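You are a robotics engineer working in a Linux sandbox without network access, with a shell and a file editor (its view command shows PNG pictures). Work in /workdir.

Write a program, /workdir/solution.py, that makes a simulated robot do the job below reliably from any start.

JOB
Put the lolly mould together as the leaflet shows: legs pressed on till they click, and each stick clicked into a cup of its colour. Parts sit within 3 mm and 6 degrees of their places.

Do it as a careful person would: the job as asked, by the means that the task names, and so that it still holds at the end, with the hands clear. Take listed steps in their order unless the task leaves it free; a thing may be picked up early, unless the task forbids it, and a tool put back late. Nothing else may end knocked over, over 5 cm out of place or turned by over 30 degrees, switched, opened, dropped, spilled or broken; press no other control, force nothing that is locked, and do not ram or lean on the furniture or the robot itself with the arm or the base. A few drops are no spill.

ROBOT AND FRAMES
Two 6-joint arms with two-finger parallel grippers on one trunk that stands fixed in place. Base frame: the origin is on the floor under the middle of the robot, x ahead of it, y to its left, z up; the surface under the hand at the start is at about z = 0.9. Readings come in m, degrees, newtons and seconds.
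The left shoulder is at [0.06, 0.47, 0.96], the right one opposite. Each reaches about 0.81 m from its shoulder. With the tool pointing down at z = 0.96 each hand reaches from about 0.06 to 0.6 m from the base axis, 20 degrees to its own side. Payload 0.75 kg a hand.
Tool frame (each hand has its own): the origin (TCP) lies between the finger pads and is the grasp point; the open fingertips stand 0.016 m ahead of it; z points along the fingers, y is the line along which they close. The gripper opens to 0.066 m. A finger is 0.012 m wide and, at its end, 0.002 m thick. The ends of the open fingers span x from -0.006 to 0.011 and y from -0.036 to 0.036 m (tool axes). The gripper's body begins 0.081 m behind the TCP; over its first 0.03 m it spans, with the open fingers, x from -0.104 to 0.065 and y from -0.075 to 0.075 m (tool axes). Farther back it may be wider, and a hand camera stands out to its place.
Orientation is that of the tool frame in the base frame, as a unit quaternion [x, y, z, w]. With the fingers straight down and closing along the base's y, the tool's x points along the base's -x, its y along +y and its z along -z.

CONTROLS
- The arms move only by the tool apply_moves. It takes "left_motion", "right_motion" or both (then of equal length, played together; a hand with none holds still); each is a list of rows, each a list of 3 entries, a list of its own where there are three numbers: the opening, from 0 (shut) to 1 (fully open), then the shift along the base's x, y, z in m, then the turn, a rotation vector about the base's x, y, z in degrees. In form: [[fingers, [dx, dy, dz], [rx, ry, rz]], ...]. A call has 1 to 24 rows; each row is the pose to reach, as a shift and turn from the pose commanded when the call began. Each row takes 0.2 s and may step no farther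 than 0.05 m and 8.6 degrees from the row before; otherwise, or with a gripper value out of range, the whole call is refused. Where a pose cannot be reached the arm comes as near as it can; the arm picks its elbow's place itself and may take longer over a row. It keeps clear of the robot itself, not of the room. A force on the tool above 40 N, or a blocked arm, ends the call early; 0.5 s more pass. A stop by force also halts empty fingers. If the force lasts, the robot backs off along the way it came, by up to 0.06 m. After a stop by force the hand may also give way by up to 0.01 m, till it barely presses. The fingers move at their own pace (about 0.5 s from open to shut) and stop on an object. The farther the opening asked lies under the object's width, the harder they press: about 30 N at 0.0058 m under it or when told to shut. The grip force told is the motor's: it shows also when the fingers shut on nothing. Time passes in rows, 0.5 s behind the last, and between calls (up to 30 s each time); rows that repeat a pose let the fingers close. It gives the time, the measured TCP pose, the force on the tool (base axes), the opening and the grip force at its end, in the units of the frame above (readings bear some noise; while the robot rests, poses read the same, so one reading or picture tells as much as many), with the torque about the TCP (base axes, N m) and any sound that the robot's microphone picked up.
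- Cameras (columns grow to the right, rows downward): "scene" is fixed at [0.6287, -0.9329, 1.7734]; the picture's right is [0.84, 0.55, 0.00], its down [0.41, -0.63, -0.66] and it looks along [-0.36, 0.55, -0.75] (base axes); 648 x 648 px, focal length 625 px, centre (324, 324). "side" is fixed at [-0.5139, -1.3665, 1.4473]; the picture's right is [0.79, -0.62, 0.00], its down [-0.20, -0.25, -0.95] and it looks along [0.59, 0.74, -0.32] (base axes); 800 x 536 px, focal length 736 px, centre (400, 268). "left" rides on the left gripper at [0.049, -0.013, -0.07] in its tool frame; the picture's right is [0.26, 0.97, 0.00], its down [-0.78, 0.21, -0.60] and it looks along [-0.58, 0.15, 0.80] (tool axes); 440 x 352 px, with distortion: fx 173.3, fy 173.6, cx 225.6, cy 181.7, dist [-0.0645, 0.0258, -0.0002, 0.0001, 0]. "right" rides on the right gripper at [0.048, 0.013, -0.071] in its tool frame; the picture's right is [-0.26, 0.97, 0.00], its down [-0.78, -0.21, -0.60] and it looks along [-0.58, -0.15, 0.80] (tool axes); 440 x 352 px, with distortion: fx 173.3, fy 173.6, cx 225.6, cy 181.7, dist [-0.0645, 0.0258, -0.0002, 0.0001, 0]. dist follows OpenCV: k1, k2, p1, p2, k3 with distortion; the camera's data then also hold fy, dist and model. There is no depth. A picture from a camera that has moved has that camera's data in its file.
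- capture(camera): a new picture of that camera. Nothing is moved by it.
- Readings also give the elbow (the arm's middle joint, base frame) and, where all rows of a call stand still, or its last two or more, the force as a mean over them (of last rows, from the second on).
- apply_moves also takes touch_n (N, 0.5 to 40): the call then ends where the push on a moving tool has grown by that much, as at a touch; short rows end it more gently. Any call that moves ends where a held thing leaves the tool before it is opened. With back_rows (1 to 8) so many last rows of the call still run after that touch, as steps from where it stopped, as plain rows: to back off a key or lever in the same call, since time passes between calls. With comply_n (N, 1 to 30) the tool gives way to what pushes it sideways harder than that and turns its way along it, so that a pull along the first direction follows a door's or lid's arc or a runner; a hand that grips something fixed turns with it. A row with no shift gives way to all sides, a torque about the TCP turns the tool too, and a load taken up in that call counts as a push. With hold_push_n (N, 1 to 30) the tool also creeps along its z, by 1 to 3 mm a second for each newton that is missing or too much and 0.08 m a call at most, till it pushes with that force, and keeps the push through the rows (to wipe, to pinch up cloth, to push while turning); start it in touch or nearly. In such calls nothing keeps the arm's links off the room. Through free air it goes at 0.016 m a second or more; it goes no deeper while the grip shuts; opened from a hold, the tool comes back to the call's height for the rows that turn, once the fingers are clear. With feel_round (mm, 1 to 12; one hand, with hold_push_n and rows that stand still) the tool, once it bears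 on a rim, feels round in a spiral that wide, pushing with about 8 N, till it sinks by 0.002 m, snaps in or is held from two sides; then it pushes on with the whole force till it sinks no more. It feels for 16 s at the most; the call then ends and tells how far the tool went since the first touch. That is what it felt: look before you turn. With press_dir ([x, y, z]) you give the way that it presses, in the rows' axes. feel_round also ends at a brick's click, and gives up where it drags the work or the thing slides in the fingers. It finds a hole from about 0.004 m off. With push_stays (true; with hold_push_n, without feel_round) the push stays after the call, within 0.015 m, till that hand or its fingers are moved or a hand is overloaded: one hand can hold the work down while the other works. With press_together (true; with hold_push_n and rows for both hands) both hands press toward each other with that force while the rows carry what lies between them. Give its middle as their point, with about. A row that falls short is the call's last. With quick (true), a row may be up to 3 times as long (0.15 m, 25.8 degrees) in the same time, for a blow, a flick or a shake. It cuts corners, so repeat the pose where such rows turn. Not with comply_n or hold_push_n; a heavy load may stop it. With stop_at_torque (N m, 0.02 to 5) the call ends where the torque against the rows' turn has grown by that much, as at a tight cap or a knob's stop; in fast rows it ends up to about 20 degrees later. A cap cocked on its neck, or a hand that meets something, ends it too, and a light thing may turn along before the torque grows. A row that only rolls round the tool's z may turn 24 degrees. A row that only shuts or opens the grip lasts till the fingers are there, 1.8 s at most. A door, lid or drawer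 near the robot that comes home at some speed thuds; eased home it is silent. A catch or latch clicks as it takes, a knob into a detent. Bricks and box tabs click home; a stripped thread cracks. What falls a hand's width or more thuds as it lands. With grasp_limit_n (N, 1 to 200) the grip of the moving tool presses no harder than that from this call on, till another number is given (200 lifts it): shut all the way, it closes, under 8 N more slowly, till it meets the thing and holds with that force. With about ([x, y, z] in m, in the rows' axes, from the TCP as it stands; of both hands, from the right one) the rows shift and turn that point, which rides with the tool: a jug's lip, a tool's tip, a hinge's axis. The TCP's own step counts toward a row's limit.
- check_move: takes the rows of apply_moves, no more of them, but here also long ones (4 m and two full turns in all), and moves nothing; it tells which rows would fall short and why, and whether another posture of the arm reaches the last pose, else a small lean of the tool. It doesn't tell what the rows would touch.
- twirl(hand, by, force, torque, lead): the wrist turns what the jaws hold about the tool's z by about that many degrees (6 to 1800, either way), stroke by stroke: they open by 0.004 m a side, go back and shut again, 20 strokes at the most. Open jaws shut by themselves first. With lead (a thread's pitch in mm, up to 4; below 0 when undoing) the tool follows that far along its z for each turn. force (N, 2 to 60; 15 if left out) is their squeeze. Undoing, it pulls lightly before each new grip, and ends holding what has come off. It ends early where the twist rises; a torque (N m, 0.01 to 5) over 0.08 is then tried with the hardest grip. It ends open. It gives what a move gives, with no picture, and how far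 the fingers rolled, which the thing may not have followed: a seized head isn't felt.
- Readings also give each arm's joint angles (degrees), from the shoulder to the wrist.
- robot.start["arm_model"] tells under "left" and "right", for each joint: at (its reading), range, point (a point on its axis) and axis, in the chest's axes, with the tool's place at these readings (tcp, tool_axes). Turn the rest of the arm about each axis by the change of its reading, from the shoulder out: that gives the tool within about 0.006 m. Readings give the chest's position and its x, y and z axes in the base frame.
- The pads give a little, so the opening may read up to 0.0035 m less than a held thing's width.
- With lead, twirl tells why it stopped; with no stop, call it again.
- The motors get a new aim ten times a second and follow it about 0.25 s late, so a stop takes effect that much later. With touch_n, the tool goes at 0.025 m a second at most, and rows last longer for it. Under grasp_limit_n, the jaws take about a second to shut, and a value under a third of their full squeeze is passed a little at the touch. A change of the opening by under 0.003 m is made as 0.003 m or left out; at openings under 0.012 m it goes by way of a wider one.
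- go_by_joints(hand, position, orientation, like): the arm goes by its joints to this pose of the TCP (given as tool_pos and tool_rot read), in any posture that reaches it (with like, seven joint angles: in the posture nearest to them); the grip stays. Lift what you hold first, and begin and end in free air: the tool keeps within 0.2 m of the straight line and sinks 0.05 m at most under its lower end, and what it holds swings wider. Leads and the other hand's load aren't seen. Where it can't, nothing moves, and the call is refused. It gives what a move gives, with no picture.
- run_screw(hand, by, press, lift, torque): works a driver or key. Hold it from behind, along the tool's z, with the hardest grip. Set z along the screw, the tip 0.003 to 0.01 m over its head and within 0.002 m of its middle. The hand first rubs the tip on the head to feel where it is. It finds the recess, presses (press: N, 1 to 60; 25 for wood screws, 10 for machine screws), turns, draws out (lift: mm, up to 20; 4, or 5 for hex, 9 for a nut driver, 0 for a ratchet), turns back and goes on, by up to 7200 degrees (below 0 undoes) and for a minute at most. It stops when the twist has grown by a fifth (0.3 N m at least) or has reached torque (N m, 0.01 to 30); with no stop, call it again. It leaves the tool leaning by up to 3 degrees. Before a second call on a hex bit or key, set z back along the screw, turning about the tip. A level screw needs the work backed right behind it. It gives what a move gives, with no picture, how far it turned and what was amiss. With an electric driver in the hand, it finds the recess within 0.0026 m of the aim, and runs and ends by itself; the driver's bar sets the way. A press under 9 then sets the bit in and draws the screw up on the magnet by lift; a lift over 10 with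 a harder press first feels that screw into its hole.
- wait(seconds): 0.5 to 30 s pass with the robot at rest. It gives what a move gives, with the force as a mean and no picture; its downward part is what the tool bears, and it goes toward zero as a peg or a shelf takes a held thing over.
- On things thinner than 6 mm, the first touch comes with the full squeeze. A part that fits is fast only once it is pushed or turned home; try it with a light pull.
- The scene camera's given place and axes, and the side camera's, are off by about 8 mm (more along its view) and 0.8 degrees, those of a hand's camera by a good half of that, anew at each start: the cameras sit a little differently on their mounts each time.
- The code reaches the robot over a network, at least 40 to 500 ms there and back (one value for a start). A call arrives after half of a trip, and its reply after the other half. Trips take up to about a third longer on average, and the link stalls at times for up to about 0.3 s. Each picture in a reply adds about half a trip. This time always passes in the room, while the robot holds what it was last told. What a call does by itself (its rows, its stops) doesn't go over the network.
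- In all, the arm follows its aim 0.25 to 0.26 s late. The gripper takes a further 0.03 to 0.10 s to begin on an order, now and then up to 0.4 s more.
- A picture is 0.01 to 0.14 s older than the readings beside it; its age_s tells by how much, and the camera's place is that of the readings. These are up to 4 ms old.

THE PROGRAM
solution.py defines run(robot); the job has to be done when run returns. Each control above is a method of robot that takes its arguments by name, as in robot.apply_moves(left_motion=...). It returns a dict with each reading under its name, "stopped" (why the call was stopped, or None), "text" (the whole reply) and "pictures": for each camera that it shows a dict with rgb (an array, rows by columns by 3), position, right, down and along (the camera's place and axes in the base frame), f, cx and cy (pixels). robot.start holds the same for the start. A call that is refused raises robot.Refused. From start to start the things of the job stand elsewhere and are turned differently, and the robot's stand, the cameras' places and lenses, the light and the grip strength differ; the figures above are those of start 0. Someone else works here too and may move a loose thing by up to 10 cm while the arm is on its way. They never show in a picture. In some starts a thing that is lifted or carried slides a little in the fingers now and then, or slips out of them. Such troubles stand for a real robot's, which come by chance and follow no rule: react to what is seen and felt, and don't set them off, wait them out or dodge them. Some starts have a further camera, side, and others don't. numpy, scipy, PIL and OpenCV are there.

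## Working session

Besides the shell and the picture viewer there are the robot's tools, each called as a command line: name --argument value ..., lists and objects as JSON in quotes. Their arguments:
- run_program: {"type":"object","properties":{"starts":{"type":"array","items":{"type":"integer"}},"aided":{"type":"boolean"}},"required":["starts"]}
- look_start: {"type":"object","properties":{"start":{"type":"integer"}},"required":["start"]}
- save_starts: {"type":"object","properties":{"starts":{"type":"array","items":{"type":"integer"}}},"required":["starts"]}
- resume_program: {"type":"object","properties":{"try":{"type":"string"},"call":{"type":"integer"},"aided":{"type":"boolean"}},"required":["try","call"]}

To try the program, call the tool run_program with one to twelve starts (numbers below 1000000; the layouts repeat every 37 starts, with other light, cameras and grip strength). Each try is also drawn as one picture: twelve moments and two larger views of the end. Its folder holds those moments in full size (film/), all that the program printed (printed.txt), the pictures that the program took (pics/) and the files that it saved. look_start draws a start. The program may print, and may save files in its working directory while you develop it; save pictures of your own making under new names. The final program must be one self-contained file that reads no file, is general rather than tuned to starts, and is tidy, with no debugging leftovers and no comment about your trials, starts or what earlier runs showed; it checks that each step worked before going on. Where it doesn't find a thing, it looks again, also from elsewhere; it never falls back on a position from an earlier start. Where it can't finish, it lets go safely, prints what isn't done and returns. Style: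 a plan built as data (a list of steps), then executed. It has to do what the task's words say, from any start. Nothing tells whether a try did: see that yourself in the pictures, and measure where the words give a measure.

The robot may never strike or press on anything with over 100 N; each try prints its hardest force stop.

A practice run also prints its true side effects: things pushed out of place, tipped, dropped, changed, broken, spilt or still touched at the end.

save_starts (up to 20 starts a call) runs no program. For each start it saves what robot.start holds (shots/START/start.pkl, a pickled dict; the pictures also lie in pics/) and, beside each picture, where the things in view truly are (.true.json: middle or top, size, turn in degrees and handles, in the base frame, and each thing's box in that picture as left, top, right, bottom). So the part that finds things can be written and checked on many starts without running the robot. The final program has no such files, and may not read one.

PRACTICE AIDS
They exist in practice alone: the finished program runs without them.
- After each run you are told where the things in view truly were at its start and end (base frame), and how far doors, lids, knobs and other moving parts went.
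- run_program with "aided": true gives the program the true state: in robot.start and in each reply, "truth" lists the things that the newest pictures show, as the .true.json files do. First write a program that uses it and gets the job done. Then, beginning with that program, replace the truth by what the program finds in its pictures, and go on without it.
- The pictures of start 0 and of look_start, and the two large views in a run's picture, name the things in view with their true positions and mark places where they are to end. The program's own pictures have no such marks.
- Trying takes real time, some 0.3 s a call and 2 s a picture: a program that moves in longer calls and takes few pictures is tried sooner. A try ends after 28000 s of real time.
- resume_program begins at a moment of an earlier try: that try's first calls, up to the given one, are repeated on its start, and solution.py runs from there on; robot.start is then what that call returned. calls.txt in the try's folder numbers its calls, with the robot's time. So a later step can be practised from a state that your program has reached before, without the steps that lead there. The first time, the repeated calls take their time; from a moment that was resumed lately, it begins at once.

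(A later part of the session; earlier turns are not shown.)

```bash
cd /workdir/dev; cat src/f_chain.py src/g_arm.py src/h_room.py
```

```text
# ---------------------------------------------------------------- the arm's joints

class Chain:
    """The six joints of one arm: waist, shoulder, elbow and a wrist whose three axes meet."""
    JOINTS = [0, 1, 3, 4, 5, 6]

    def __init__(self, model, chest):
        self.limits = np.array(model["range"])[self.JOINTS] * DEG
        self.points = carry(chest, np.array(model["point"])[self.JOINTS])
        self.axes = unit(np.array(model["axis"])[self.JOINTS] @ chest[:3, :3].T)
        self.tool = chest @ pose(Rotation.from_matrix(np.array(model["tool_axes"]).T).as_matrix(), model["tcp"])
        self.points, self.axes, self.tool = self.placed(-np.array(model["at"])[self.JOINTS] * DEG)
        self.shoulder, elbow, wrist = self.points[[1, 2, 4]]
        self.wrist_in_tool = carry(inverse(self.tool), wrist)
        self.ahead = unit(np.cross(self.axes[1], UP))
        self.lengths = [np.linalg.norm(link) for link in (elbow - self.shoulder, wrist - elbow)]
        self.slopes = [np.arctan2(link[2], link @ self.ahead) for link in (elbow - self.shoulder, wrist - elbow)]

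    def placed(self, angles):
        """The joints' points and axes, and the tool's pose, at these angles."""
        T, points, axes = np.eye(4), [], []
        for point, axis, angle in zip(self.points, self.axes, angles):
            points.append(carry(T, point))
            axes.append(T[:3, :3] @ axis)
            R = rot(axis * angle)
            T = T @ pose(R, point - R @ point)
        return np.array(points), np.array(axes), T @ self.tool

    def twists(self, angles):
        """The tool's motion about the base frame's origin for each joint (columns)."""
        points, axes, _ = self.placed(angles)
        return np.vstack([axes.T, np.cross(points, axes).T])

    def load(self, angles):
        """The torques (N m) that the arm's own weight puts on its joints."""
        points, axes, tool = self.placed(angles)
        weights = [(5.4, points[2], 2), (3.1, points[4], 3), (6.2, carry(tool, [0, 0, -0.12]), 6)]
        return sum(newtons * np.cross(axes, point - points)[:, 2] * (np.arange(6) < borne_by) for newtons, point, borne_by in weights)

    def solve(self, tools):
        """Joint angles for tool poses, and how far (rad) they stay from limits, a stretched arm and a straight wrist."""
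        wrist = tools[..., :3, :3] @ self.wrist_in_tool + tools[..., :3, 3] - self.shoulder
        heading = np.arctan2(np.cross(self.ahead, wrist)[..., 2], wrist @ self.ahead)
        span = np.linalg.norm(wrist, axis=-1)
        upper, fore = self.lengths
        cosine = (span ** 2 - upper ** 2 - fore ** 2) / (2 * upper * fore)
        bend = np.arccos(cosine.clip(-1, 1))
        slope = np.arcsin(wrist[..., 2] / span) + np.arctan2(fore * np.sin(bend), upper + fore * np.cos(bend))
        shoulder, pitch = self.slopes[0] - slope, self.slopes[1] - slope + bend
        undone = turns(self.axes[1], -pitch) @ turns(UP, -heading)
        basis = np.array([self.axes[3], self.axes[4], np.cross(self.axes[3], self.axes[4])])
        M = basis @ undone @ tools[..., :3, :3] @ self.tool[:3, :3].T @ basis.T
        angles = np.stack([heading * self.axes[0, 2], shoulder, pitch - shoulder, np.arctan2(M[..., 1, 0], -M[..., 2, 0]),
                           np.arccos(M[..., 0, 0].clip(-1, 1)), np.arctan2(M[..., 0, 1], M[..., 0, 2])], -1)
        margin = np.minimum(angles - self.limits[:, 0], self.limits[:, 1] - angles).min(-1)
        stretch = np.where(cosine < 1, bend - 20 * DEG, 1 - cosine - 20 * DEG)
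        return angles, np.minimum.reduce([margin, stretch, angles[..., 4] - 10 * DEG])


# ---------------------------------------------------------------- the arms

FULL_GAP = 66 * MM
LONGEST_ROW = 49 * MM, 8.4 * DEG
STIFFNESS = np.array([100.0, 265, 227, 50, 92, 15])     # N m per rad of each joint
PLAY = np.array([0.26, 0.15, 0.12, 0.12, 0.14, 0.26]) * DEG     # how far a joint trails its aim through friction
PLAY_PER_LOAD = np.array([0, 0.12, 0.12, 0, 0, 0]) * DEG        # and how much more for each N m that it bears
PINCH = np.array([3.5, 0, 8]) * MM                      # the point between the fingertips that meets a part's axis


class Tool(Body):
    """A gripper. It lies off its reading by errors of the joints, and by a rest that changes as it moves."""
    ERRORS = np.r_[np.full(6, 1.0 * DEG), np.full(3, 1.0 * DEG), spread(1.2, 3), np.full(3, 3 * MM)]
    REST = spread(0.5, 1.8)

    def __init__(self, estimate, chain, reading):
        super().__init__(estimate, "tool")
        self.chain, self.errors = chain, estimate.add(len(self.ERRORS))
        estimate.reset(self.errors, np.diag(self.ERRORS ** 2))
        self.put(None, reading, self.REST)
        self.gains = self.gains_at(reading)

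    def gains_at(self, reading):
        """Its motion, in its own axes, for each error: joint offsets, sag under weight, its mount, the arm's place."""
        twists = self.chain.twists(self.chain.solve(reading)[0])
        levers = (np.cross(twists[:3].T, carry(reading, [0, 0, -0.12])) + twists[3:].T)[:, 2]
        sag = (twists * levers)[:, [1, 2, 4]] / [0.5, 0.3, 0.08]
        to_own = adjoint(inverse(reading))
        return np.hstack([to_own @ twists, to_own @ sag, np.eye(6), to_own[:, 3:]])

    def moved_to(self, reading):
        step = inverse(self.anchor) @ reading
        way = np.linalg.norm(step[:3, 3]) / 0.25 + np.linalg.norm(rotvec(step)) / (60 * DEG)
        if way > 0.002:
            self.estimate.fade(self.block, np.exp(-way - 0.01), self.REST)
        self.anchor, self.gains = reading, self.gains_at(reading)

    @property
    def local(self):
        return nudge(self.anchor, self.gains @ self.estimate.mean[self.errors] + self.estimate.mean[self.block])

    def jacobian(self):
        J = super().jacobian()
        J[:, self.errors] = J[:, self.block] @ self.gains
        return J

    def reading_for(self, T):
        """What the arm will read when the tool truly is at T."""
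        reading = T
        for _ in range(2):
            error = self.gains_at(reading) @ self.estimate.mean[self.errors] + self.estimate.mean[self.block]
            reading = T @ inverse(nudge(np.eye(4), error))
        return reading


class Arm:
    """One arm with its gripper and camera. Poses are true ones unless they are called readings."""

    def __init__(self, robot, estimate, hand):
        start = robot.start
        self.robot, self.hand, self.side = robot, hand, 1 if hand == "left" else -1
        self.chain = Chain(start["arm_model"][hand], pose(np.array(start["chest axes"]).T, start["chest position"]))
        self.tool = Tool(estimate, self.chain, self.reading_in(start))
        self.camera = Body(estimate, "camera")
        picture = start["pictures"].get(hand) or robot.capture(camera=hand)["pictures"][hand]
        axes = Rotation.from_matrix(np.array([picture["right"], picture["down"], picture["along"]]).T).as_matrix()
        self.camera.put(self.tool, inverse(self.tool.anchor) @ pose(axes, picture["position"]), spread(0.35, 5))
        self.lens = View(picture)
        self.backdrop = np.asarray(picture["rgb"])      # the brightest of its pictures, till the fingers are found in it
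        self.lead, self.opening, self.gap, self.clicks = np.zeros(6), FULL_GAP, -1.0, 0
        self.held, self.hold = None, None
        self.take_in(start)

    def reading_in(self, reply):
        return pose(Rotation.from_quat(reply[self.hand + "_tool_rot"]).as_matrix(), reply[self.hand + "_tool_pos"])

    def take_in(self, reply):
        self.tool.moved_to(self.reading_in(reply))
        self.angles = self.chain.solve(self.tool.anchor)[0]
        self.force = np.array(reply[self.hand + "_wrist_force"])
        if abs(reply[self.hand + "_finger_gap"] - self.gap) > 0.3 * MM:
            self.gap = reply[self.hand + "_finger_gap"]
            self.tool.reshape(hand_shapes(self.gap))

    def capture(self):
        """A new picture. The first ones also tell where the camera sits, by the open fingers in them."""
        picture = self.robot.capture(camera=self.hand)["pictures"][self.hand]
        if self.backdrop is not None and self.gap > FULL_GAP - 1.5 * MM:
            self.backdrop = np.maximum(self.backdrop, picture["rgb"])
            if fit(View(dict(picture, rgb=self.backdrop)), self.camera, self.tool, [], 40):
                self.backdrop = None
        return View(picture)

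    def send(self, aims):
        """One call that takes the joints' aims through these angles, raised by what the arm sags."""
        poses = [self.chain.placed(aim + self.chain.load(aim) / STIFFNESS)[2] for aim in [self.angles + self.lead] + aims]
        start, *poses = accumulate(poses, lambda A, B: blend(A, B, 1 / max(1, stride(A, B, *LONGEST_ROW))))
        rows = [[float(np.clip(self.opening / FULL_GAP, 0, 1)), (T[:3, 3] - start[:3, 3]).tolist(),
                 (rotvec(T[:3, :3] @ start[:3, :3].T) / DEG).tolist()] for T in poses]
        try:
            reply = self.robot.apply_moves(**{self.hand + "_motion": rows})
        except self.robot.Refused as refusal:
            raise Failed(f"a move was refused: {refusal}")
        for arm in self.pair:
            before = arm.angles
            arm.take_in(reply)
            arm.lead = arm.lead + before - arm.angles
        self.clicks += any("heard" in line and ("snap" in line or "click" in line) for line in reply["text"].splitlines())
        self.lead = np.zeros(6) if reply["stopped"] else aims[-1] - self.angles
        if reply["stopped"]:
            raise Failed(f"the {self.hand} arm stopped: {reply['stopped']}")
        if any(arm.held and arm.gap < 1.5 * MM for arm in self.pair):
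            raise Failed("a part has slipped out of the fingers")

    def follow(self, path, free=True):
        """Goes through a list of joint angles. Each joint's aim leads it by the play that its friction makes."""
        path = [self.angles] + list(path)
        poses = [self.chain.placed(angles)[2] for angles in path]
        path = [angles for k in range(1, len(path))
                for angles in np.linspace(path[k - 1], path[k], 2 + int(stride(poses[k - 1], poses[k], 40 * MM, 6.5 * DEG)))[1:]]
        for first in range(0, len(path), 23):
            aims, last, lead = [], self.angles, self.lead
            for angles in path[first:first + 23]:
                play = PLAY + PLAY_PER_LOAD * np.abs(self.chain.load(angles))
                wanted = np.clip(0.7 * lead + 20 * (angles - last), -play, play)
                lead = lead + (wanted - lead) / max(1, np.abs(wanted - lead).max() / (1.2 * DEG))
                aims.append(angles + lead)
                last = angles
            self.send(aims + aims[-1:])
            if free:
                self.lead = np.clip(0.4 * lead + 0.6 * self.lead, -play, play)

    def glide(self, *goals, pace=12 * MM, free=True):
        """Goes through poses in straight lines, by steps of pace. Not free: it may meet something."""
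        readings = [self.tool.anchor]
        for goal in goals:
            start, end = readings[-1], self.tool.reading_for(goal)
            count = 1 + int(stride(start, end, pace, 4 * DEG))
            readings += [blend(start, end, (k + 1) / count) for k in range(count)]
        path, margin = self.chain.solve(np.array(readings[1:]))
        if margin.min() < -15 * DEG:
            raise Failed(f"a pose is out of the {self.hand} arm's reach")
        self.follow(path, free)

    def miss(self, goal):
        """How far the fingers and what they hold are from where they should be."""
        step = inverse(self.tool.pose) @ goal
        return np.linalg.norm(step[:3, 3]) + 0.05 * np.linalg.norm(rotvec(step))

    def settle(self, goal, tolerance):
        """Makes up for a miss, unless the hand rests on something."""
        for _ in range(2):
            if self.miss(goal) > tolerance and self.force[2] < 7:
                self.glide(goal)

    def grip(self, opening):
        """Opens or shuts the fingers and waits till they rest."""
        self.opening = opening
        self.send([self.angles + self.lead] * 4)

    def press(self, newtons):
        """Pushes straight down, harder row by row."""
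        force = -UP * newtons
        start, end = self.lead, self.chain.twists(self.angles).T @ np.r_[np.cross(self.tool.anchor[:3, 3], force), force] / STIFFNESS
        count = 2 + int(np.abs(end - start).max() / (1.5 * DEG))
        self.send([self.angles + start + (end - start) * min(1, (k + 1) / count) for k in range(count + 1)])


# ---------------------------------------------------------------- keeping clear

def backed(T, distance):
    """The tool pose T, drawn back along its fingers."""
    return T @ at(z=-distance)


def raised(T, height):
    return at(z=height) @ T


@lru_cache(maxsize=None)
def hand_at(millimetres):
    return Body(Estimate(), "tool", hand_shapes(millimetres * MM))


def hand_with(opening):
    return hand_at(int(round(opening / MM)))


class Room:
    """What is in an arm's way: the counter and some bodies, each with its pose."""

    def __init__(self, placed):
        self.points = np.vstack([carry(T, body.points) for body, T in placed])
        blocks = [shape.planes @ inverse(T) for body, T in placed for shape in body.solids if isinstance(shape, Block)]
        self.planes = np.vstack(blocks)
        self.starts = np.cumsum([0] + [len(planes) for planes in blocks[:-1]])

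    def from_blocks(self, points):
        return np.maximum.reduceat(points @ self.planes[:, :3].T + self.planes[:, 3], self.starts, axis=1).min()

    def gap(self, body, T, counter=True):
        """The distance of a body at pose T from the rest."""
        points = carry(T, body.points)
        gap = min(self.from_blocks(points), points[:, 2].min() - TABLE + 3 * MM if counter else 1.0)
        others = carry(inverse(T), self.points)
        others = others[((others - body.middle) ** 2).sum(1) < (body.radius + 0.05) ** 2]
        return min([gap] + [shape.distance(others).min() for shape in body.solids if len(others)])

    def arm_gap(self, arm, T, opening, angles, held=None):
        forearm = np.linspace(*arm.chain.placed(angles)[0][[2, 4]], 8)
        gap = min(self.gap(hand_with(opening), T), self.from_blocks(forearm) - 40 * MM)
        return min(gap, self.gap(held, T @ held.local)) if held else gap


def strain(angles, margin):
    """How awkward postures are; infinite where they cannot be taken."""
    cost = (np.maximum(0, 15 - margin / DEG) / 8) ** 2 + (angles[..., 3] / (60 * DEG)) ** 2 + (angles[..., 5] / (130 * DEG)) ** 2
    return np.where(margin > 2 * DEG, cost, np.inf)


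def crowding(gap, wanted=12 * MM, leeway=0):
    return (3 * max(0, 1 - gap / wanted)) ** 2 if gap + leeway > 0.25 * wanted else np.inf


def cheapest(costs, extra, tries=12):
    """The least total of costs[i] + extra(i) and its index; extra is slow and never negative."""
    best = (np.inf, None)
    for i in np.argsort(costs)[:tries]:
        if costs[i] >= best[0]:
            break
        best = min(best, (costs[i] + extra(i), i), key=lambda pair: pair[0])
    return best


def within_reach(arm, T):
    """T, drawn toward the shoulder as far as it takes to reach it."""
    for _ in range(15):
        if arm.chain.solve(T)[1] > 0:
            break
        T = shifted(T, 10 * MM * unit((arm.chain.shoulder - T[:3, 3]) * [1, 1, 0]))
    return T


# Ways to leave a pose and to arrive at one: how far the tool is raised, and drawn back along its fingers.
DETOURS = [(0, 0), (0.025, 0), (0.05, 0), (0.01, 0.06), (0.08, 0), (0.12, 0), (0.04, 0.12), (0.18, 0), (0.12, 0.15)]


def free_path(arm, room, goal):
    """Joint angles, row by row, that take the arm to a pose clear of everything, slowly where it is tight; or None."""
    start, opening = arm.tool.pose, max(arm.gap, arm.opening)

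    def gap_at(angles):
        T = arm.chain.placed(angles)[2]
        return room.arm_gap(arm, T, opening, angles, arm.held), T
    ends = [gap_at(arm.chain.solve(T)[0]) for T in (start, goal)]
    for detours in sorted(product(DETOURS, repeat=2), key=np.sum):
        vias = [start] + [within_reach(arm, raised(backed(T, back), rise))
                          for T, (rise, back) in zip((start, goal), detours) if rise] + [goal]
        course = CourseOf(arm.chain.solve(np.array(vias))[0])
        marks, s = [], 0.0
        gap, T = ends[0]
        while s < len(vias) - 1:
            ahead = inverse(T) @ arm.chain.placed(course(s + 0.01))[2]
            rate = max(np.linalg.norm(ahead[:3, 3]) / np.clip(5 * MM + 0.6 * gap, 8 * MM, 32 * MM),
                       np.linalg.norm(rotvec(ahead)) / (5.5 * DEG), 0.005)
            s = min(s + 0.01 / rate, np.floor(s) + 1)
            gap, T = gap_at(course(s))
            if gap < min([22 * MM] + [min(0.7 * end, end - 2 * MM) + 0.25 * np.linalg.norm((T - E)[:2, 3]) for end, E in ends]):
                break
            marks.append(s)
        else:
            readings = [arm.tool.anchor] + [arm.tool.reading_for(T) for T in vias[1:]]
            return list(map(CourseOf(arm.chain.solve(np.array(readings))[0]), marks))
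    return None


class CourseOf:
    """Joint angles along straight pieces between postures; piece k runs from k to k + 1."""

    def __init__(self, postures):
        self.postures = postures

    def __call__(self, s):
        k = min(int(s), len(self.postures) - 2)
        return self.postures[k] + (s - k) * (self.postures[k + 1] - self.postures[k])
```

```bash
cd /workdir/dev; cat src/i_world.py
```

```text
# ---------------------------------------------------------------- finding things

DOWN = pose(np.diag([-1.0, 1.0, -1.0]))

# The two rims (r, z in mm) on which a round part lies when it is on its side.
RIMS = {"cup": [((10.1, 3.6), (17.8, 64.6))], "leg": [((12, 4.8), (9.1, SHOULDER))],
        "stick": [((19.4, 55.2), (7.5, 91.8)), ((3.3, 1.5), (19.4, DISC))]}

# Where to look for parts, in the kit's frame (mm), and the part of the counter where they may be.
LOOKOUTS = [(60, 70), (-90, 70), (20, 190), (320, 20), (440, 160), (250, 130), (480, 20), (-60, -30), (120, -30), (570, 110)]
WORK_AREA = np.array([(-240, -110), (660, 245)])

# How far a thing may have moved unseen: as a rule, and now and then. Slides are in the tool's axes.
SLIDES = [spread([0.1, 0.3, 0.1], [0.3, 0.05, 0.3]), spread([1.5, 8, 1.5], [5, 0.5, 5]), spread([3, 20, 3], [8, 1, 8])]
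NUDGES = [spread(0.1, [0.2, 0.2, 0.1]), spread([3, 3, 8], [7, 7, 2])]
DRAGS = [spread([0, 0, 0.05], [0.2, 0.2, 0]), spread([0, 0, 1.5], [5, 5, 0])]


def leaning(heading, lean):
    """The tool's turn with its fingers leaning from straight down toward a heading."""
    return at(yaw=heading) @ pose(rot([0, -lean, 0])) @ DOWN


def tipped(kind, tilt):
    """A round part with its top tipped toward x and its middle over the origin, touching the ground."""
    R = rot([0, tilt, 0])
    lowest = min(z * np.cos(tilt) - r * np.sin(tilt) for r, z in PROFILES[kind]) * MM
    return pose(R, -(R @ [0, 0, 45 * MM]) * [1, 1, 0] - lowest * UP)


def lying(kind):
    return [tipped(kind, np.pi / 2 - np.arctan2(r1 - r0, z1 - z0)) for (r0, z0), (r1, z1) in RIMS[kind]]


def rest_poses(kind, propped=False):
    """The ways in which a part can rest at the origin: on a level surface, or propped against something."""
    if kind == "bar":
        return [at(yaw=yaw * DEG) for yaw in range(-180, 0, 5)]
    if propped and kind != "leg":
        return [at(yaw=yaw) @ tipped(kind, tilt) for tilt in np.arange(0, 181, 18) * DEG
                for yaw in np.linspace(0, 2 * np.pi, 1 + int(20 * np.sin(tilt)), endpoint=False)]
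    return [np.eye(4)] * (kind != "stick") + [at(yaw=yaw * DEG) @ T for T in lying(kind) for yaw in range(0, 360, 15)]


def in_work_area(spot, margin=0):
    return (spot > WORK_AREA[0] - margin).all() and (spot < WORK_AREA[1] + margin).all()


def far_from(spot, others):
    return all(np.hypot(*np.subtract(spot, other)) > 45 for other in others)


def grid(xs, ys, step):
    return np.array([(x, y, 0.0) for x in np.arange(xs[0], xs[1] + step / 2, step) for y in np.arange(ys[0], ys[1] + step / 2, step)])


class World:
    """The robot's picture of its work, and the looking that keeps it true."""

    def __init__(self, robot):
        self.estimate = Estimate()
        self.arms = self.left, self.right = [Arm(robot, self.estimate, hand) for hand in HANDS]
        self.left.pair = self.right.pair = self.arms
        self.kit = Body(self.estimate, "kit", kit_shapes())
        self.surroundings = Body(self.estimate, "surroundings", surrounding_shapes())
        self.stand = Body(self.estimate, "stand", stand_shapes())
        kinds = [("bar", None), ("leg", None), ("leg", None)] + [(k, c) for k in ("stick", "cup") for c in COLOURS * 2]
        self.parts = [Body(self.estimate, kind, part_shapes(kind, colour), colour) for kind, colour in kinds]
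        self.bar = self.parts[0]
        self.seated = set()
        self.lost = {}          # things that are to be looked for, each with the point where it last was
        self.hints = []         # colours that have shown without a part to explain them, each with its spot
        self.setbacks = []      # tool poses at which the present step has gone wrong

    def bodies(self):
        return [body for body in [self.left.tool, self.right.tool, self.kit, self.surroundings, self.stand] + self.parts if body.known]

    def room(self, *without):
        return Room([(body, body.pose) for body in self.bodies() if body not in without])

    def other(self, arm):
        return self.right if arm is self.left else self.left

    def lose(self, body):
        """Notes that a thing has to be looked for. Till the stand is found, its old place is kept clear of."""
        self.lost[body] = carry(body.pose, body.middle)
        body.known = body is self.stand

    def join(self, leg, x):
        """A leg that has clicked onto the peg at x (mm) counts as a piece of the stand."""
        self.parts.remove(leg)
        self.stand.reshape(self.stand.shapes + part_shapes("leg", "pale", x, STAND_FLOOR))

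    def in_kit(self, point):
        """A point's place on the level, in the kit's frame (mm)."""
        return carry(inverse(self.kit.pose), point)[:2] / MM

    def ground(self, point):
        """The height of what a thing would rest on at this point."""
        x, y = self.in_kit(point)
        if abs(x) < 210 and -31 < y < 153:
            return TABLE + (KIT_TOP if y > 31 else KIT_PLATE) * MM
        x, y, _ = np.abs(carry(inverse(self.stand.pose), point) / MM)
        return TABLE + (STAND_FLOOR * MM if self.stand.known and x < 165 and y < 42 else 0)

    # ------------------------------------------------------------ getting about

    def travel(self, arm, goal):
        """Goes to a pose by a free way."""
        if not self.try_travel(arm, goal):
            raise Failed(f"no free way for the {arm.hand} arm")

    def try_travel(self, arm, goal):
        path = free_path(arm, self.room(arm.tool, arm.held), goal) if arm.miss(goal) > 2 * MM else []
        if path:
            arm.follow(path)
            if arm.held:
                arm.held.loosen(spread([0.3, 2, 0.3], [1.5, 0.2, 1.5]), PINCH)
        return path is not None

    def park(self, arm):
        if arm.side * arm.tool.pose[1, 3] < 0.28 or arm.tool.pose[2, 3] < TABLE + 0.2:
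            self.travel(arm, at(0.27, 0.33 * arm.side, TABLE + 0.24) @ leaning(-0.5 * arm.side, 0.15))

    def make_way(self, arm, goal):
        """Takes the other hand away if it is near the pose where this one is to work, or on the wrong side of it."""
        other, along = self.other(arm), [(0, 0, 0), (0, 0, -0.15)]
        apart = carry(other.tool.pose, along)[:, None, :2] - carry(goal, along)[:, :2]
        if np.linalg.norm(apart, axis=2).min() < 0.28 or (other.side * apart[..., 1]).min() < 0.1:
            self.park(other)

    def face(self, arm, point, distance, slant=0):
        """Goes where the camera has the point ahead of the fingers, which lean by about slant. Tells whether it could."""
        radial = np.arctan2(*(point - arm.chain.shoulder)[1::-1])
        options = list(product(radial * np.array([0, 0.5, 1, 1.4]), np.arange(-10, 56, 13) * DEG, (1, 1.2, 1.45)))
        sight = unit(np.array([-0.15, 0.05 * arm.side, 1]))
        tools = np.array([at(*point) @ leaning(heading, lean) @ at(*(-arm.camera.local[:3, 3] - sight * distance * scale))
                          for heading, lean, scale in options])
        angles, margin = arm.chain.solve(tools)
        costs = strain(angles, margin) + [(heading - radial * bool(slant)) ** 2 + ((lean - slant) / (25 * DEG)) ** 2 + 8 * (scale - 1)
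                                          for heading, lean, scale in options]
        room = self.room(arm.tool, arm.held)
        if not arm.held:
            arm.opening = FULL_GAP
        for _ in range(4):
            _, i = cheapest(costs, lambda i: crowding(room.arm_gap(arm, tools[i], FULL_GAP, angles[i], arm.held), 55 * MM), 40)
            if i is None or self.try_travel(arm, tools[i]):
                return i is not None
            costs[i] = np.inf
        return False

    def inspect(self, arm, point, distance=0.24):
        """Goes to look at a point; gives the picture, or None if there is no place to look from."""
        self.make_way(arm, at(*point) @ DOWN)
        return self.look(arm) if self.face(arm, point, distance) else None

    # ------------------------------------------------------------ single pictures

    def fit(self, view, arm, body, limit=30):
        return fit(view, arm.camera, body, self.bodies(), limit)

    def track(self, view, arm, body):
        """Lays a body on a picture, allowing for ever larger motions till it suits well; keeps the best fit."""
        mover, slacks, pivot = body, NUDGES, carry(body.local, body.middle)
        if isinstance(body.parent, Tool):
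            slacks, pivot = SLIDES, PINCH
        elif body is self.stand or body in self.seated:
            mover, slacks, pivot = self.stand, DRAGS, None
        start = kept = self.estimate.saved()
        best = None
        for level, sigma in enumerate(slacks):
            self.estimate.restore(start)
            mover.loosen(sigma, pivot)
            result = self.fit(view, arm, body, 30 + 15 * level)
            if best is None or result and result.hits > 24 and result.merit > (best.merit if best else 0) + 6 + result.count / 12:
                best, kept = result, self.estimate.saved()
            if best.count < 24 or best and best.score > 0.85 and best.surprise < 3.5:
                break
        self.estimate.restore(kept)
        view.fits[body] = best
        return best

    def look(self, arm, *parts):
        """Takes a picture and lays on it the large things, which tell where the camera is, the held part and some others."""
        view = arm.capture()
        large = [body for body in (self.bar, self.stand, self.kit) if body.known and not isinstance(body.parent, Tool)]
        large.sort(key=lambda body: -Outline(view, arm.camera, body, self.bodies()).count)
        for body in large + [arm.held] + list(parts):
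            if body is self.kit or body is self.bar and body.parent is self.kit and body not in parts:
                view.fits[body] = self.fit(view, arm, body)
            elif body and body not in view.fits:
                self.track(view, arm, body)
        return view

    def colouring(self, view, arm, part):
        """The share of a part that is in sight, and the share of that which has the part's colour, if it has one."""
        points = part.middle + (part.points - part.middle) * [0.6, 0.6, 0.92]
        index = in_sight(view, arm.camera, part, points, [body for body in self.bodies() if body is not part])
        pixels = view.project(carry(inverse(arm.camera.pose) @ part.pose, points[index]))
        return len(index) / len(points), view.shows(part.colour, pixels) if len(index) and part.colour else 0.0

    def unexplained(self, view, arm, colour):
        """Where the picture shows a colour outside the known parts."""
        mask = np.uint8(view.masks[colour])
        for part in self.parts:
            seen = carry(inverse(arm.camera.pose) @ part.pose, part.points)
            if part.known and part.colour == colour and seen[:, 2].min() > 0.01:
                hull = cv2.convexHull(np.int32(view.project(seen)))
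                cv2.polylines(cv2.fillConvexPoly(mask, hull, 0), [hull], True, 0, 5)
        return mask

    def likeliest(self, view, arm, body, seeds, span):
        """The few poses that suit a picture best, of those that lie up to span from the seeds on the level."""
        ranked = []
        for seed in seeds:
            body.put(None, seed, spread(0, 0))
            outline = Outline(view, arm.camera, body, [self.left.tool, self.right.tool], spacing=4)
            if outline.count >= 12:
                some = slice(None, None, max(1, outline.count // 50))
                shifts = grid((-span, span), (-span, span), 2 * np.linalg.norm(seed[:3, 3] - arm.camera.pose[:3, 3]) / view.focal[0])
                pixels = view.project(carry(outline.to_camera, outline.points[some] + shifts[:, None]))
                scores = view.agreement(pixels, outline.normals[some], outline.looks[some], 1.2) * outline.count / (outline.count + 15)
                ranked.append((scores.max(), shifted(seed, shifts[scores.argmax()])))
        return [T for _, T in sorted(ranked, key=lambda pair: -pair[0])[:6 + len(seeds) // 40]]

    def search(self, view, arm, seeds, span, sigma, suits=lambda body, result: result.score > 0.72):
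        """Looks for one of some missing bodies, each given with its seeds. Notes the one that suits best, if any."""
        saved, best = self.estimate.saved(), (0, None)
        for body in seeds:
            before = body.parent, body.anchor, body.known
            for T in self.likeliest(view, arm, body, seeds[body], span):
                body.put(None, T, sigma, pivot=carry(T, body.middle))
                result = self.fit(view, arm, body, limit=8)
                if result and result.hits >= MIN_HITS[body.kind] and result.merit > best[0] and suits(body, result):
                    best = (result.merit, body, T, self.estimate.saved())
                self.estimate.restore(saved)
            self.estimate.restore(saved)
            body.parent, body.anchor, body.known = before
        if best[1]:
            _, body, T, saved = best
            body.parent, body.anchor, body.known = None, T, True
            self.estimate.restore(saved)
        return best[1]

    def search_near(self, view, arm, parts, points, span, propped, patch=None):
        """Looks for a loose part round some points, in each way that it can rest. A coloured one has to fill a patch of pixels."""
        def suits(part, result):
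            if not in_work_area(self.in_kit(carry(part.pose, part.middle))):
                return False
            if propped and (result.hits < 35 or props.gap(part, part.pose, False) > 10 * MM):
                return False
            visible, coloured = self.colouring(view, arm, part)
            if part.colour:
                return visible > 0.6 and coloured > 0.82 and self.unexplained(view, arm, part.colour)[patch].mean() < 0.13
            return visible > 0.6 and result.score > (0.72 if part is self.bar else 0.85)
        props = self.room(self.left.tool, self.right.tool, self.surroundings)
        places = [at(point[0], point[1], self.ground(point)) for point in points]
        seeds = {part: [place @ rest for place in places for rest in rest_poses(part.kind, propped)] for part in parts}
        sigma = spread(8, [15, 15, 12]) if propped else spread([2.5, 2.5, 8], [15, 15, 1.5])
        return self.search(view, arm, seeds, span, sigma, suits)

    def fill_kit(self, view, arm):
        """Notes which parts stand in the kit's own places."""
        places = [("leg", at(x * MM, y * MM, KIT_PLATE * MM)) for x, y in KIT_LEGS]
        places += [(kind, at(x * MM, y * MM, KIT_SOCKET * MM)) for kind, y in KIT_ROWS.items() for x in KIT_SLOTS]
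        for kind, place in places:
            T = self.kit.pose @ place
            if any(part.known and np.linalg.norm(part.pose[:3, 3] - T[:3, 3]) < 15 * MM for part in self.parts):
                continue
            pixels = view.project(carry(inverse(arm.camera.pose) @ T, np.outer(np.linspace(55, 75, 5) * MM, UP)))
            colour = None if kind == "leg" else max(COLOURS, key=lambda c: view.shows(c, pixels))
            part = next((p for p in self.parts if not p.known and (p.kind, p.colour) == (kind, colour)), None)
            if part:
                saved = self.estimate.saved()
                part.put(self.kit, place, spread(0.7, [0.5, 0.5, 0.3]))
                visible, coloured = self.colouring(view, arm, part) if colour else (0, 0)
                result = self.fit(view, arm, part)
                if not (visible > 0.45 and coloured > 0.7 and result.score > 0.4 if colour else result and result.hits >= MIN_HITS[kind]):
                    part.known = False
                    self.estimate.restore(saved)

    def patches(self, view, arm, colour):
        """The unexplained patches of a colour over the work area: their pixels, and the points that they show."""
        _, labels, stats, middles = cv2.connectedComponentsWithStats(self.unexplained(view, arm, colour))
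        eye = arm.camera.pose[:3, 3]
        for label in 1 + np.argsort(-stats[1:, cv2.CC_STAT_AREA])[:12]:
            ray = arm.camera.pose[:3, :3] @ view.rays(middles[label])
            depth = (TABLE + 30 * MM - eye[2]) / min(ray[2], -1e-3)
            if stats[label, cv2.CC_STAT_AREA] * (depth / view.focal[0] / MM) ** 2 > 250 and in_work_area(self.in_kit(eye + ray * depth), 20):
                yield labels == label, eye + ray * depth

    def in_full_view(self, view, arm, patch, point):
        """Whether a patch is near, and cut by neither the fingers nor the picture's border."""
        rim = np.argwhere(cv2.dilate(np.uint8(patch), np.ones((7, 7))) > patch)[::5, ::-1]
        depth = carry(inverse(arm.camera.pose), point)[2]
        clear = in_sight(view, arm.camera, arm.camera, view.rays(rim) * depth, [arm.tool])
        return np.linalg.norm(point - arm.camera.pose[:3, 3]) < 0.38 and len(clear) > 0.93 * len(rim)

    def scan(self, view, arm, propped=False):
        """Looks through a picture for the missing parts: in the kit, and wherever their colours show."""
        self.fill_kit(view, arm)
        for colour in COLOURS:
            for patch, point in self.patches(view, arm, colour):
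                missing = {part.kind: part for part in self.parts if not part.known and part.colour == colour}.values()
                ways = (False, True)[:1 + propped] if self.in_full_view(view, arm, patch, point) else ()
                if missing and not any(self.search_near(view, arm, missing, [point], 30 * MM, tilted, patch) for tilted in ways):
                    self.hints.append((colour, self.in_kit(point)))

    # ------------------------------------------------------------ looking round

    def find_large(self, arm, body, middle, height):
        """Finds the bar or the stand, which lie across the robot's front, somewhere round a point."""
        for dx, dy in ((0, 0), (0.08, 0), (-0.05, 0.08), (-0.05, -0.08), (0.12, 0.08), (0.12, -0.08)):
            point = np.array([middle[0] + dx, middle[1] + dy, TABLE])
            view = self.inspect(arm, point, 0.32)
            seeds = [at(x, y, height, yaw * DEG) for x, y, _ in grid((-0.1, 0.1), (-0.08, 0.08), 0.1) + point
                     for yaw in range(-126, -53, 4)]
            if view and self.search(view, arm, {body: seeds}, 0.055, spread([0.1, 0.1, 4], [20, 20, 0.3])):
                return view
        raise Failed(f"the {body} was not found")

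    def find_kit(self):
        """Finds the kit by the bar that lies in it, and notes what stands in it."""
        arm = self.left
        view = self.find_large(arm, self.bar, (0.37, 0.17), TABLE + KIT_BED * MM)
        self.kit.put(None, at(*self.bar.pose[:2, 3], TABLE, yaw_of(self.bar.pose)), spread([0.05, 0.05, 4], [20, 20, 0.2]))
        self.bar.put(self.kit, at(z=KIT_BED * MM), spread([0.1, 0.1, 0.2], [1, 0.7, 0.2]))
        self.surroundings.put(self.kit, np.eye(4), spread(0, 0))
        self.fit(view, arm, self.bar, limit=6)
        self.fit(view, arm, self.kit)
        self.scan(view, arm)

    def find_mould(self):
        """Finds the stand anew. What it bears counts as pieces of it meanwhile."""
        own = self.stand.shapes
        for part in self.seated:
            x, _, z = carry(inverse(self.stand.pose), part.pose[:3, 3]) / MM
            self.stand.reshape(self.stand.shapes + part_shapes(part.kind, part.colour, x, z))
            part.known = False
        try:
            self.find_large(self.right, self.stand, self.lost[self.stand], TABLE)
            del self.lost[self.stand]
        finally:
            self.stand.reshape(own)
            for part in self.seated:
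                part.known = True

    def survey(self):
        """Finds the kit, the stand and the parts, as far as they are not known or have been lost."""
        if not self.kit.known:
            self.find_kit()
        if not self.stand.known:
            self.scan(self.find_large(self.right, self.stand, carry(self.kit.pose, [0.41, 0.05, 0]), TABLE), self.right)
            self.hunt(self.parts, LOOKOUTS, False)
        if self.stand in self.lost:
            self.find_mould()
        for part in list(self.lost):
            self.find(part, self.lost.pop(part))

    def hunt(self, wanted, lookouts, propped):
        """Looks from place to place till the wanted parts are found; first where their colours have shown."""
        visited = []
        while not all(part.known for part in wanted):
            colours = {part.colour for part in wanted if not part.known}
            spots = [spot for colour, spot in self.hints if colour in colours and far_from(spot, [
                self.in_kit(carry(part.pose, part.middle)) for part in self.parts if part.known and part.colour == colour])]
            spots += [spot + (60 if spot[0] < 160 else -60, 0) for spot in spots]
            spot = next((spot for spot in spots + list(lookouts) if far_from(spot, visited)), None)
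            if spot is None:
                break
            visited.append(spot)
            arm, point = self.left if spot[0] < 220 else self.right, carry(self.kit.pose, np.r_[spot, 30] * MM)
            view = self.inspect(arm, point)
            if view:
                self.scan(view, arm, propped)
                for part, tilted in product(wanted, (False, True)):
                    if propped and not part.colour and not part.known:
                        self.search_near(view, arm, [part], point + grid((-0.08, 0.08), (-0.08, 0.08), 0.08), 42 * MM, tilted)
        self.hints = []

    def find(self, part, point):
        """Looks for a part that has been moved or has fallen: near a point, round about it, then all over."""
        spot = self.in_kit(point)
        around = [spot + shift for shift in ((0, 0), (-80, 0), (80, 0), (0, 80), (0, -70))]
        self.hunt([part], around + sorted(LOOKOUTS, key=lambda lookout: np.hypot(*(lookout - spot))), True)
```

```bash
cd /workdir/dev; cat src/j_routes.py src/k_work.py
```

```text
# ---------------------------------------------------------------- grips and routes

SLACK = 7 * MM                          # between each open finger and the part
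APPROACH = 45 * MM                      # the last, straight piece of the way to a grip
LIFT = 28 * MM                          # a part is lifted straight up by this much
OVERHEAD = 95 * MM                      # and by this much to pass over the others


class Grip:
    """A way to hold a part: the tool's pose in the part's frame, with its copies round a round part."""

    def __init__(self, kind, tool, width, cost=0.0, seats=True):
        self.spins = np.array([at(yaw=spin * DEG) for spin in range(0, 360, 360 if kind == "bar" else 15)])
        self.tool, self.tools, self.width, self.cost, self.seats = tool, self.spins @ tool, width, cost, seats
        self.span = min(width + 2 * SLACK, FULL_GAP)


def grips(kind, leans, width, height, x=0, heading=0, best=32, cost=0.0, seats=True):
    return [Grip(kind, at(x * MM, 0, height * MM) @ leaning(heading * DEG, lean * DEG) @ at(*-PINCH), width * MM,
                 cost + min(((lean - best) / 18) ** 2, 4 + abs(lean) / 30), seats) for lean in leans]


UPRIGHT, SIDEWAYS = (10, 22, 32, 42, 50, 57), (-68, -58, 66, 74, 90, -90)
GRIPS = {
    "leg": grips("leg", UPRIGHT + SIDEWAYS, 18, 70),
    "cup": grips("cup", UPRIGHT + SIDEWAYS, 36, 73),
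    "stick": (grips("stick", UPRIGHT, 15, 83) + grips("stick", SIDEWAYS[:4], 15, 83, cost=3)
              + grips("stick", (50, 60, 70, 85, 107, -107), 38.8, 53.8, best=60, seats=False)
              + grips("stick", (75, 90, 107, 125, -90, -107, -125), 6.4, 28, best=100, cost=1, seats=False)),
    "bar": (grips("bar", (0, 15, 25, 35, 45), 48, 5, 0, 180, best=25) + grips("bar", (28, 34, 40), 48, 5, 44, 180, best=25, cost=3)
            + [grip for x, heading in product((-88, 88), (-90, 90))
               for grip in grips("bar", (-12, 0, 12, 24), 14, 8.5, x, heading, best=5, seats=False)]),
}
PASSED_ON = ("stick", "bar")            # the parts that have room for both hands

# Where a part may be set down on its way, in the kit's frame (mm).
STANDING_SPOTS = ([(115, 0, KIT_PLATE), (150, 0, KIT_PLATE), (186, 60, KIT_TOP), (186, 90, KIT_TOP), (175, -52, 0), (225, -45, 0)]
                  + list(product((240, 280, 320, 360), (-25, 5, 45, 85, 125), (0,))))
LYING_SPOTS = [(135, 0, KIT_PLATE), (280, -15, 0), (330, -15, 0), (270, 60, 0)]
BAR_SPOTS = [(0, 0, KIT_BED), (50, 0, KIT_BED), (400, -40, 0)]


class Route:
    """The first leg of a part's way to its seat: which arm takes it and how, and where it then goes."""

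    def __init__(self, cost=np.inf, arm=None, grip=None, spin=None, then=None, spot=None):
        self.cost, self.arm, self.grip, self.spin, self.then, self.spot = cost, arm, grip, spin, then, spot


def best_of(routes):
    return min(routes, key=lambda route: route.cost, default=Route())


class Planner:
    """Finds how a part can get to its seat: directly, from hand to hand, or by way of a free spot."""

    def __init__(self, world, part, support, seat, seating):
        self.world, self.part, self.support, self.seat, self.seating = world, part, support, seat, seating
        self.room = world.room(part, world.left.tool, world.right.tool)
        self.leeway = isinstance(part.parent, Tool)     # a grip that is already made is not given up lightly
        self.handover = lru_cache(maxsize=None)(self.handover)
        self.relays = lru_cache(maxsize=None)(self.relays)

    @cached_property
    def seat_costs(self):
        costs = {grip: grip.cost + self.fitting(grip)[0] for grip in GRIPS[self.part.kind] if grip.seats}
        return {grip: cost for grip, cost in costs.items() if cost < np.inf}

    def vagueness(self, grip, spin):
        """How uncertain the seat's place will be, as the right hand's camera sees it just before the part goes in."""
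        world, (height, _) = self.world, self.seating.halts[-1]
        place = raised(self.seat, height * MM) @ spin
        camera = SimpleNamespace(pose=place @ grip.tool @ world.right.camera.local)
        screens = [SimpleNamespace(**vars(body), pose=T) for body, T in ((self.part, place), (hand_with(grip.width), place @ grip.tool))]
        info = np.diag(spread(1, 4) ** -2)
        for body in {world.stand, self.support, self.support.parent or world.stand}:
            gains = Outline(world.right.lens, camera, body, screens + [world.stand, *world.seated]).gains() @ adjoint(pose(t=self.seat[:3, 3]))
            info = info + gains.T @ gains / 0.5 ** 2 / np.sqrt(max(1, len(gains) / 12))
        return np.sqrt(np.linalg.inv(info).diagonal()[3:5].sum())

    def fitting(self, grip):
        """As station, for the seat."""
        def unseen(spin):
            return min(12, (self.vagueness(grip, spin) / (self.seating.vague * MM)) ** 2) if self.seating.vague else 0
        return self.station(self.world.right, grip, self.seat, self.seating.halts[0][0] * MM, extra=unseen)

    def station(self, arm, grip, place, rise=LIFT, limit=np.inf, extra=lambda spin: 0):
        """The cost of taking or leaving the part at a place with a grip, and the index of the grip's best copy."""
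        tools = place @ grip.tools
        stages = np.array([raised(tools, 4 * MM), backed(tools, APPROACH), raised(tools, rise)])
        angles, margin = arm.chain.solve(stages)
        costs = strain(angles, margin + self.leeway * 5 * DEG).max(0) + 3 * (arm.chain.solve(raised(tools, OVERHEAD))[1] < 0)
        for setback in self.world.setbacks:
            costs = costs + 5 * (np.linalg.norm((tools - setback)[:, :3] * [1, 1, 1, 15], axis=(1, 2)) < 0.4)

        def crowded(i):
            cost = 0
            for k in range(3):
                cost = max(cost, crowding(self.room.arm_gap(arm, stages[k, i], grip.span, angles[k, i]), leeway=self.leeway * 5 * MM))
                if cost == np.inf:
                    return cost
            return cost + extra(grip.spins[i])
        return cheapest(np.where(costs < limit, costs, np.inf), crowded, 24)

    def pick(self, arm, onward, place, then):
        """The best grip for an arm at a place, given what each grip costs from there on."""
        best = Route()
        for grip in sorted(onward, key=onward.get):
            cost, i = self.station(arm, grip, place, limit=best.cost - onward[grip])
            if cost + onward[grip] < best.cost:
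                best = Route(cost + onward[grip], arm, grip, grip.spins[i], then)
        return best

    def handover(self, given):
        """For the left hand's grip: the cost, the part's pose in the air, and the right hand's grip with its spin."""
        world, part = self.world, self.part
        giver = Room([(hand_with(given.width + SLACK), given.tool)])
        takes = [(cost + crowding(giver.gap(hand_with(grip.span), spin @ grip.tool, False), 20 * MM), grip, spin)
                 for grip, cost in self.seat_costs.items() for spin in grip.spins]
        takes = sorted((take for take in takes if take[0] < np.inf), key=lambda take: take[0])[:16]
        if not takes:
            return np.inf, None, None, None
        tilts = [pose(rot([a * DEG, b * DEG, 0])) for a, b in ((0, 0), (20, 0), (-20, 0), (0, 20), (0, -20), (-40, 0), (-30, -25))]
        options = list(product(world.kit.pose[0, 3] + np.array([0.03, 0.08]), (-0.07, 0, 0.07), (0.07, 0.11, 0.15),
                               tilts[:1] if part.kind == "bar" else tilts, range(0, 360, 15)))
        places = np.array([at(x, y, TABLE + z) @ tilt @ at(yaw=yaw * DEG) for x, y, z, tilt, yaw in options])
        left_angles, margin = world.left.chain.solve(np.array([places @ given.tool, backed(places @ given.tool, APPROACH)]))
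        costs = strain(left_angles, margin).max(0) + 10 * (places[:, 2, 3] - TABLE) + 4 * (1 - places[:, 2, 2])
        order = np.argsort(costs)[:500]
        tools = places[order, None] @ np.array([spin @ grip.tool for _, grip, spin in takes])
        angles, margin = world.right.chain.solve(np.array([tools, backed(tools, APPROACH)]))
        costs = strain(angles, margin).max(0) + costs[order, None] + [cost for cost, _, _ in takes]
        which, costs = costs.argmin(1), costs.min(1)

        def crowded(i):
            place, j = places[order[i]], which[i]
            return crowding(min(self.room.gap(part, place), self.room.arm_gap(world.right, tools[i, j], FULL_GAP, angles[0, i, j]),
                                self.room.arm_gap(world.left, place @ given.tool, FULL_GAP, left_angles[0, order[i]])), 35 * MM)
        cost, i = cheapest(costs, crowded, 80)
        return (np.inf, None, None, None) if i is None else (cost, places[order[i]], *takes[which[i]][1:])

    def onward(self, place):
        """The best route from a place that does without setting the part down."""
        route = self.pick(self.world.right, self.seat_costs, place, "seat")
        if route.cost > 4 and self.part.kind in PASSED_ON:
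            reached = [grip for grip in GRIPS[self.part.kind]
                       if not grip.seats and self.station(self.world.left, grip, place)[0] < np.inf]
            costs = {grip: 4 + grip.cost + self.handover(grip)[0] for grip in reached}
            route = best_of([route, self.pick(self.world.left, costs, place, "hand over")])
        return route

    def spots(self, upright):
        """Free places to set the part down, each with a cost for the risk that it tips or rolls off."""
        kit, kind = self.world.kit.pose, self.part.kind
        if kind == "bar":
            spots = [(1.0, at(x * MM, y * MM, z * MM)) for x, y, z in BAR_SPOTS if upright]
        elif upright:
            spots = [(0.0, at(x * MM, KIT_ROWS[kind] * MM, KIT_SOCKET * MM)) for x in KIT_SLOTS[-2:] if kind == "cup"]
            spots += [(1 + max(0, -y / 20), at(x * MM, y * MM, z * MM)) for x, y, z in STANDING_SPOTS if kind != "stick"]
        else:
            spots = [(1.0, at(x * MM, y * MM, z * MM, yaw * DEG) @ lying(kind)[0]) for x, y, z in LYING_SPOTS for yaw in range(0, 360, 45)]
        others = self.world.room(self.part, self.world.left.tool, self.world.right.tool, self.world.kit)
        wanted = (12 if kind == "bar" else 30) * MM
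        spots = [(cost + crowding(others.gap(self.part, kit @ spot, False), wanted), kit @ spot) for cost, spot in spots]
        return sorted((spot for spot in spots if spot[0] < np.inf), key=lambda spot: spot[0])

    def relays(self, upright):
        """The free spots, each with the cost of going on from it."""
        return sorted(((cost + self.onward(spot).cost, spot) for cost, spot in self.spots(upright)), key=lambda spot: spot[0])

    def set_down(self, arm, grip_costs, spots):
        """The best grip and spot for an arm to leave the part."""
        best = Route()
        for cost, spot in spots:
            if cost + min(grip_costs.values()) < best.cost:
                route = self.pick(arm, {grip: cost + extra for grip, extra in grip_costs.items()}, spot, "set down")
                if route.cost < best.cost:
                    best, route.spot = route, spot @ route.spin
        return best

    def from_rest(self):
        """The best route for the part from where it is."""
        place = self.part.pose
        best = self.onward(place)
        for upright, arm in product((True, False), self.world.arms):
            if best.cost > (7 if upright and self.part.kind != "bar" else 25) and self.spots(upright):
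                picks = {grip: self.station(arm, grip, place) for grip in GRIPS[self.part.kind]}
                costs = {grip: 4 + grip.cost + cost for grip, (cost, _) in picks.items() if cost < np.inf}
                route = self.set_down(arm, costs, self.relays(upright)) if costs else Route()
                if route.cost < best.cost:
                    best, route.spin = route, route.grip.spins[picks[route.grip][1]]
        return best

    def from_hand(self, arm):
        """The best route for the part as an arm holds it."""
        grip, best = arm.hold, Route()
        if arm is self.world.right and grip.seats:
            cost, i = self.fitting(grip)
            best = best if i is None else Route(cost, arm, grip, grip.spins[i], "seat")
        elif arm is self.world.left and self.part.kind in PASSED_ON:
            best = Route(self.handover(grip)[0], arm, grip, None, "hand over")
        for upright in (True, False):
            if best.cost == np.inf:
                best = self.set_down(arm, {grip: 0}, self.relays(upright))
        return best


# ---------------------------------------------------------------- handling parts

class Hands:
    """Taking, passing on and putting down."""

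    def __init__(self, world):
        self.world = world
        self.doubted = None     # a part that has had its look from close by, and is trusted if the next one fails too
        self.aim = np.eye(4)    # the tool pose at which a part was last to be taken or left

    def above_ground(self, arm, T):
        """The tool pose T, raised as far as it takes to keep the fingertips off the ground."""
        lowest = carry(T, hand_with(max(arm.gap, arm.opening)).points)[:, 2].min()
        return raised(T, max(0, self.world.ground(T[:3, 3]) + 2 * MM - lowest))

    def sight(self, arm, part):
        """Makes sure of a part that the hand is about to take. One that was just found anew may stay unseen."""
        view = self.world.look(arm, part)
        trusted = part is self.doubted and (not part.colour or self.world.colouring(view, arm, part)[1] > 0.75)
        if not view.fits[part] and view.fits[part].count > 24 and not trusted:
            self.doubted = part
            if part is not self.world.other(arm).held:
                self.world.lose(part)
            raise Failed(f"the {part} is not where it was")

    def close_on(self, arm, part, grip, spin):
        """Brings the open fingers round a part and shuts them."""
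        def goal():
            return self.above_ground(arm, part.pose @ spin @ grip.tool)
        arm.opening = grip.span
        self.world.travel(arm, backed(goal(), APPROACH))
        for _ in range(3):
            self.sight(arm, part)
            if arm.miss(backed(goal(), APPROACH)) < 9 * MM:
                break
            self.world.travel(arm, backed(goal(), APPROACH))
        self.doubted = None
        if arm.miss(backed(goal(), APPROACH)) > 3 * MM:
            arm.glide(backed(goal(), 0.7 * APPROACH), goal())
        else:
            arm.glide(goal())
        arm.settle(goal(), 3 * MM)
        arm.grip(0)
        if not max(grip.width - 6 * MM, 1.5 * MM) < arm.gap < grip.width + 3 * MM:
            self.let_go(arm, grip)
            part.loosen(spread(2, 2))
            raise Failed(f"the fingers missed the {part}")

    def attach(self, arm, part, grip, spin):
        """Notes that the hand has the part, centred between the fingers and flat against them."""
        local = inverse(arm.tool.pose) @ part.pose @ spin
        pinch = carry(grip.tool, PINCH)
        pivot = carry(local, pinch) * [1, 0, 1]
        R = turn_onto(local[:3, :3] @ grip.tool[:3, 1], np.eye(3)[1]) @ local[:3, :3]
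        part.put(arm.tool, pose(R, pivot - R @ pinch), spread([1.5, 3, 1.5], [2.5, 0.6, 2.5]), pivot)
        arm.held, arm.hold = part, grip

    def let_go(self, arm, grip):
        arm.held = None
        arm.grip(grip.span)
        arm.glide(backed(arm.tool.pose, APPROACH), pace=15 * MM)

    def take(self, arm, part, grip, spin):
        self.aim = part.pose @ spin @ grip.tool
        self.world.make_way(arm, self.aim)
        self.close_on(arm, part, grip, spin)
        self.attach(arm, part, grip, spin)
        arm.glide(raised(arm.tool.pose, LIFT), pace=9 * MM)

    def check_hold(self, arm, *parts):
        """Looks at the held part and some others; gives the picture. A part that has slid far needs a new plan."""
        view = self.world.look(arm, *parts)
        part, grip = arm.held, arm.hold
        actual = inverse(part.local)
        pinch, planned = carry(actual, PINCH), carry(grip.tool, PINCH)
        tilt = angle_between(actual[2, :3], grip.tool[2, :3])
        if np.linalg.norm(pinch - planned) > 9 * MM or tilt > 10 * DEG:
            arm.hold = Grip(part.kind, actual, grip.width, seats=grip.seats)
            raise Failed(f"the {part} has slid in the fingers")
        return view

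    def hand_over(self, planner):
        left, right = self.world.arms
        part, given = left.held, left.hold
        _, place, grip, spin = planner.handover(given)
        self.world.make_way(left, place @ given.tool)
        self.world.travel(left, place @ inverse(part.local))
        self.check_hold(left)
        self.close_on(right, part, grip, spin)
        self.attach(right, part, grip, spin)
        self.let_go(left, given)
        self.world.park(left)

    def line_up(self, arm, target, height, tolerance, look):
        """Holds the part at a height (mm) over its place, till it is seen to be within a tolerance (mm) of that."""
        part = arm.held
        look()
        for attempt in range(6):
            beside, above, tilt = part.off(target())
            if max(beside + 0.01 * tilt, (abs(above - height * MM) - 2 * MM) / 2) < tolerance * MM * (1 + attempt / 6):
                break
            arm.glide(carrying(arm, target(), height), pace=8 * MM)
            if beside > 6 * MM:
                look()

    def set_down(self, arm, spot):
        part, self.aim = arm.held, spot @ arm.hold.tool
        self.world.make_way(arm, self.aim)
        self.world.travel(arm, carrying(arm, spot, 30))
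        for attempt in range(3):
            if attempt:
                arm.glide(carrying(arm, spot, 30))
            self.line_up(arm, lambda: spot, 30, 3, lambda: self.check_hold(arm))
            goal = self.above_ground(arm, carrying(arm, spot, -1))
            arm.glide(raised(goal, 14 * MM), goal, pace=7 * MM)
            arm.settle(goal, 3 * MM)
            if arm.tool.pose[2, 3] - goal[2, 3] < 8 * MM:
                break
        part.put(None, at(*(part.pose - spot)[:2, 3]) @ spot, spread([1, 1, 5], [3, 3, 0.5]))
        self.let_go(arm, arm.hold)

    def sort_out(self):
        """After a trouble: notes what has slipped out, and gets each hand clear of what it was at."""
        for arm in self.world.arms:
            if arm.held:
                arm.held, part = None, arm.held
                arm.grip(0)
                if arm.gap > 1.5 * MM:
                    arm.held = part
                else:
                    self.world.lose(part)
            if not arm.held and arm.opening == 0:
                self.let_go(arm, arm.hold)


def carrying(arm, place, height):
    """The tool's pose with the held part at a height (mm) over a place."""
    return raised(place, height * MM) @ inverse(arm.held.local)
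```

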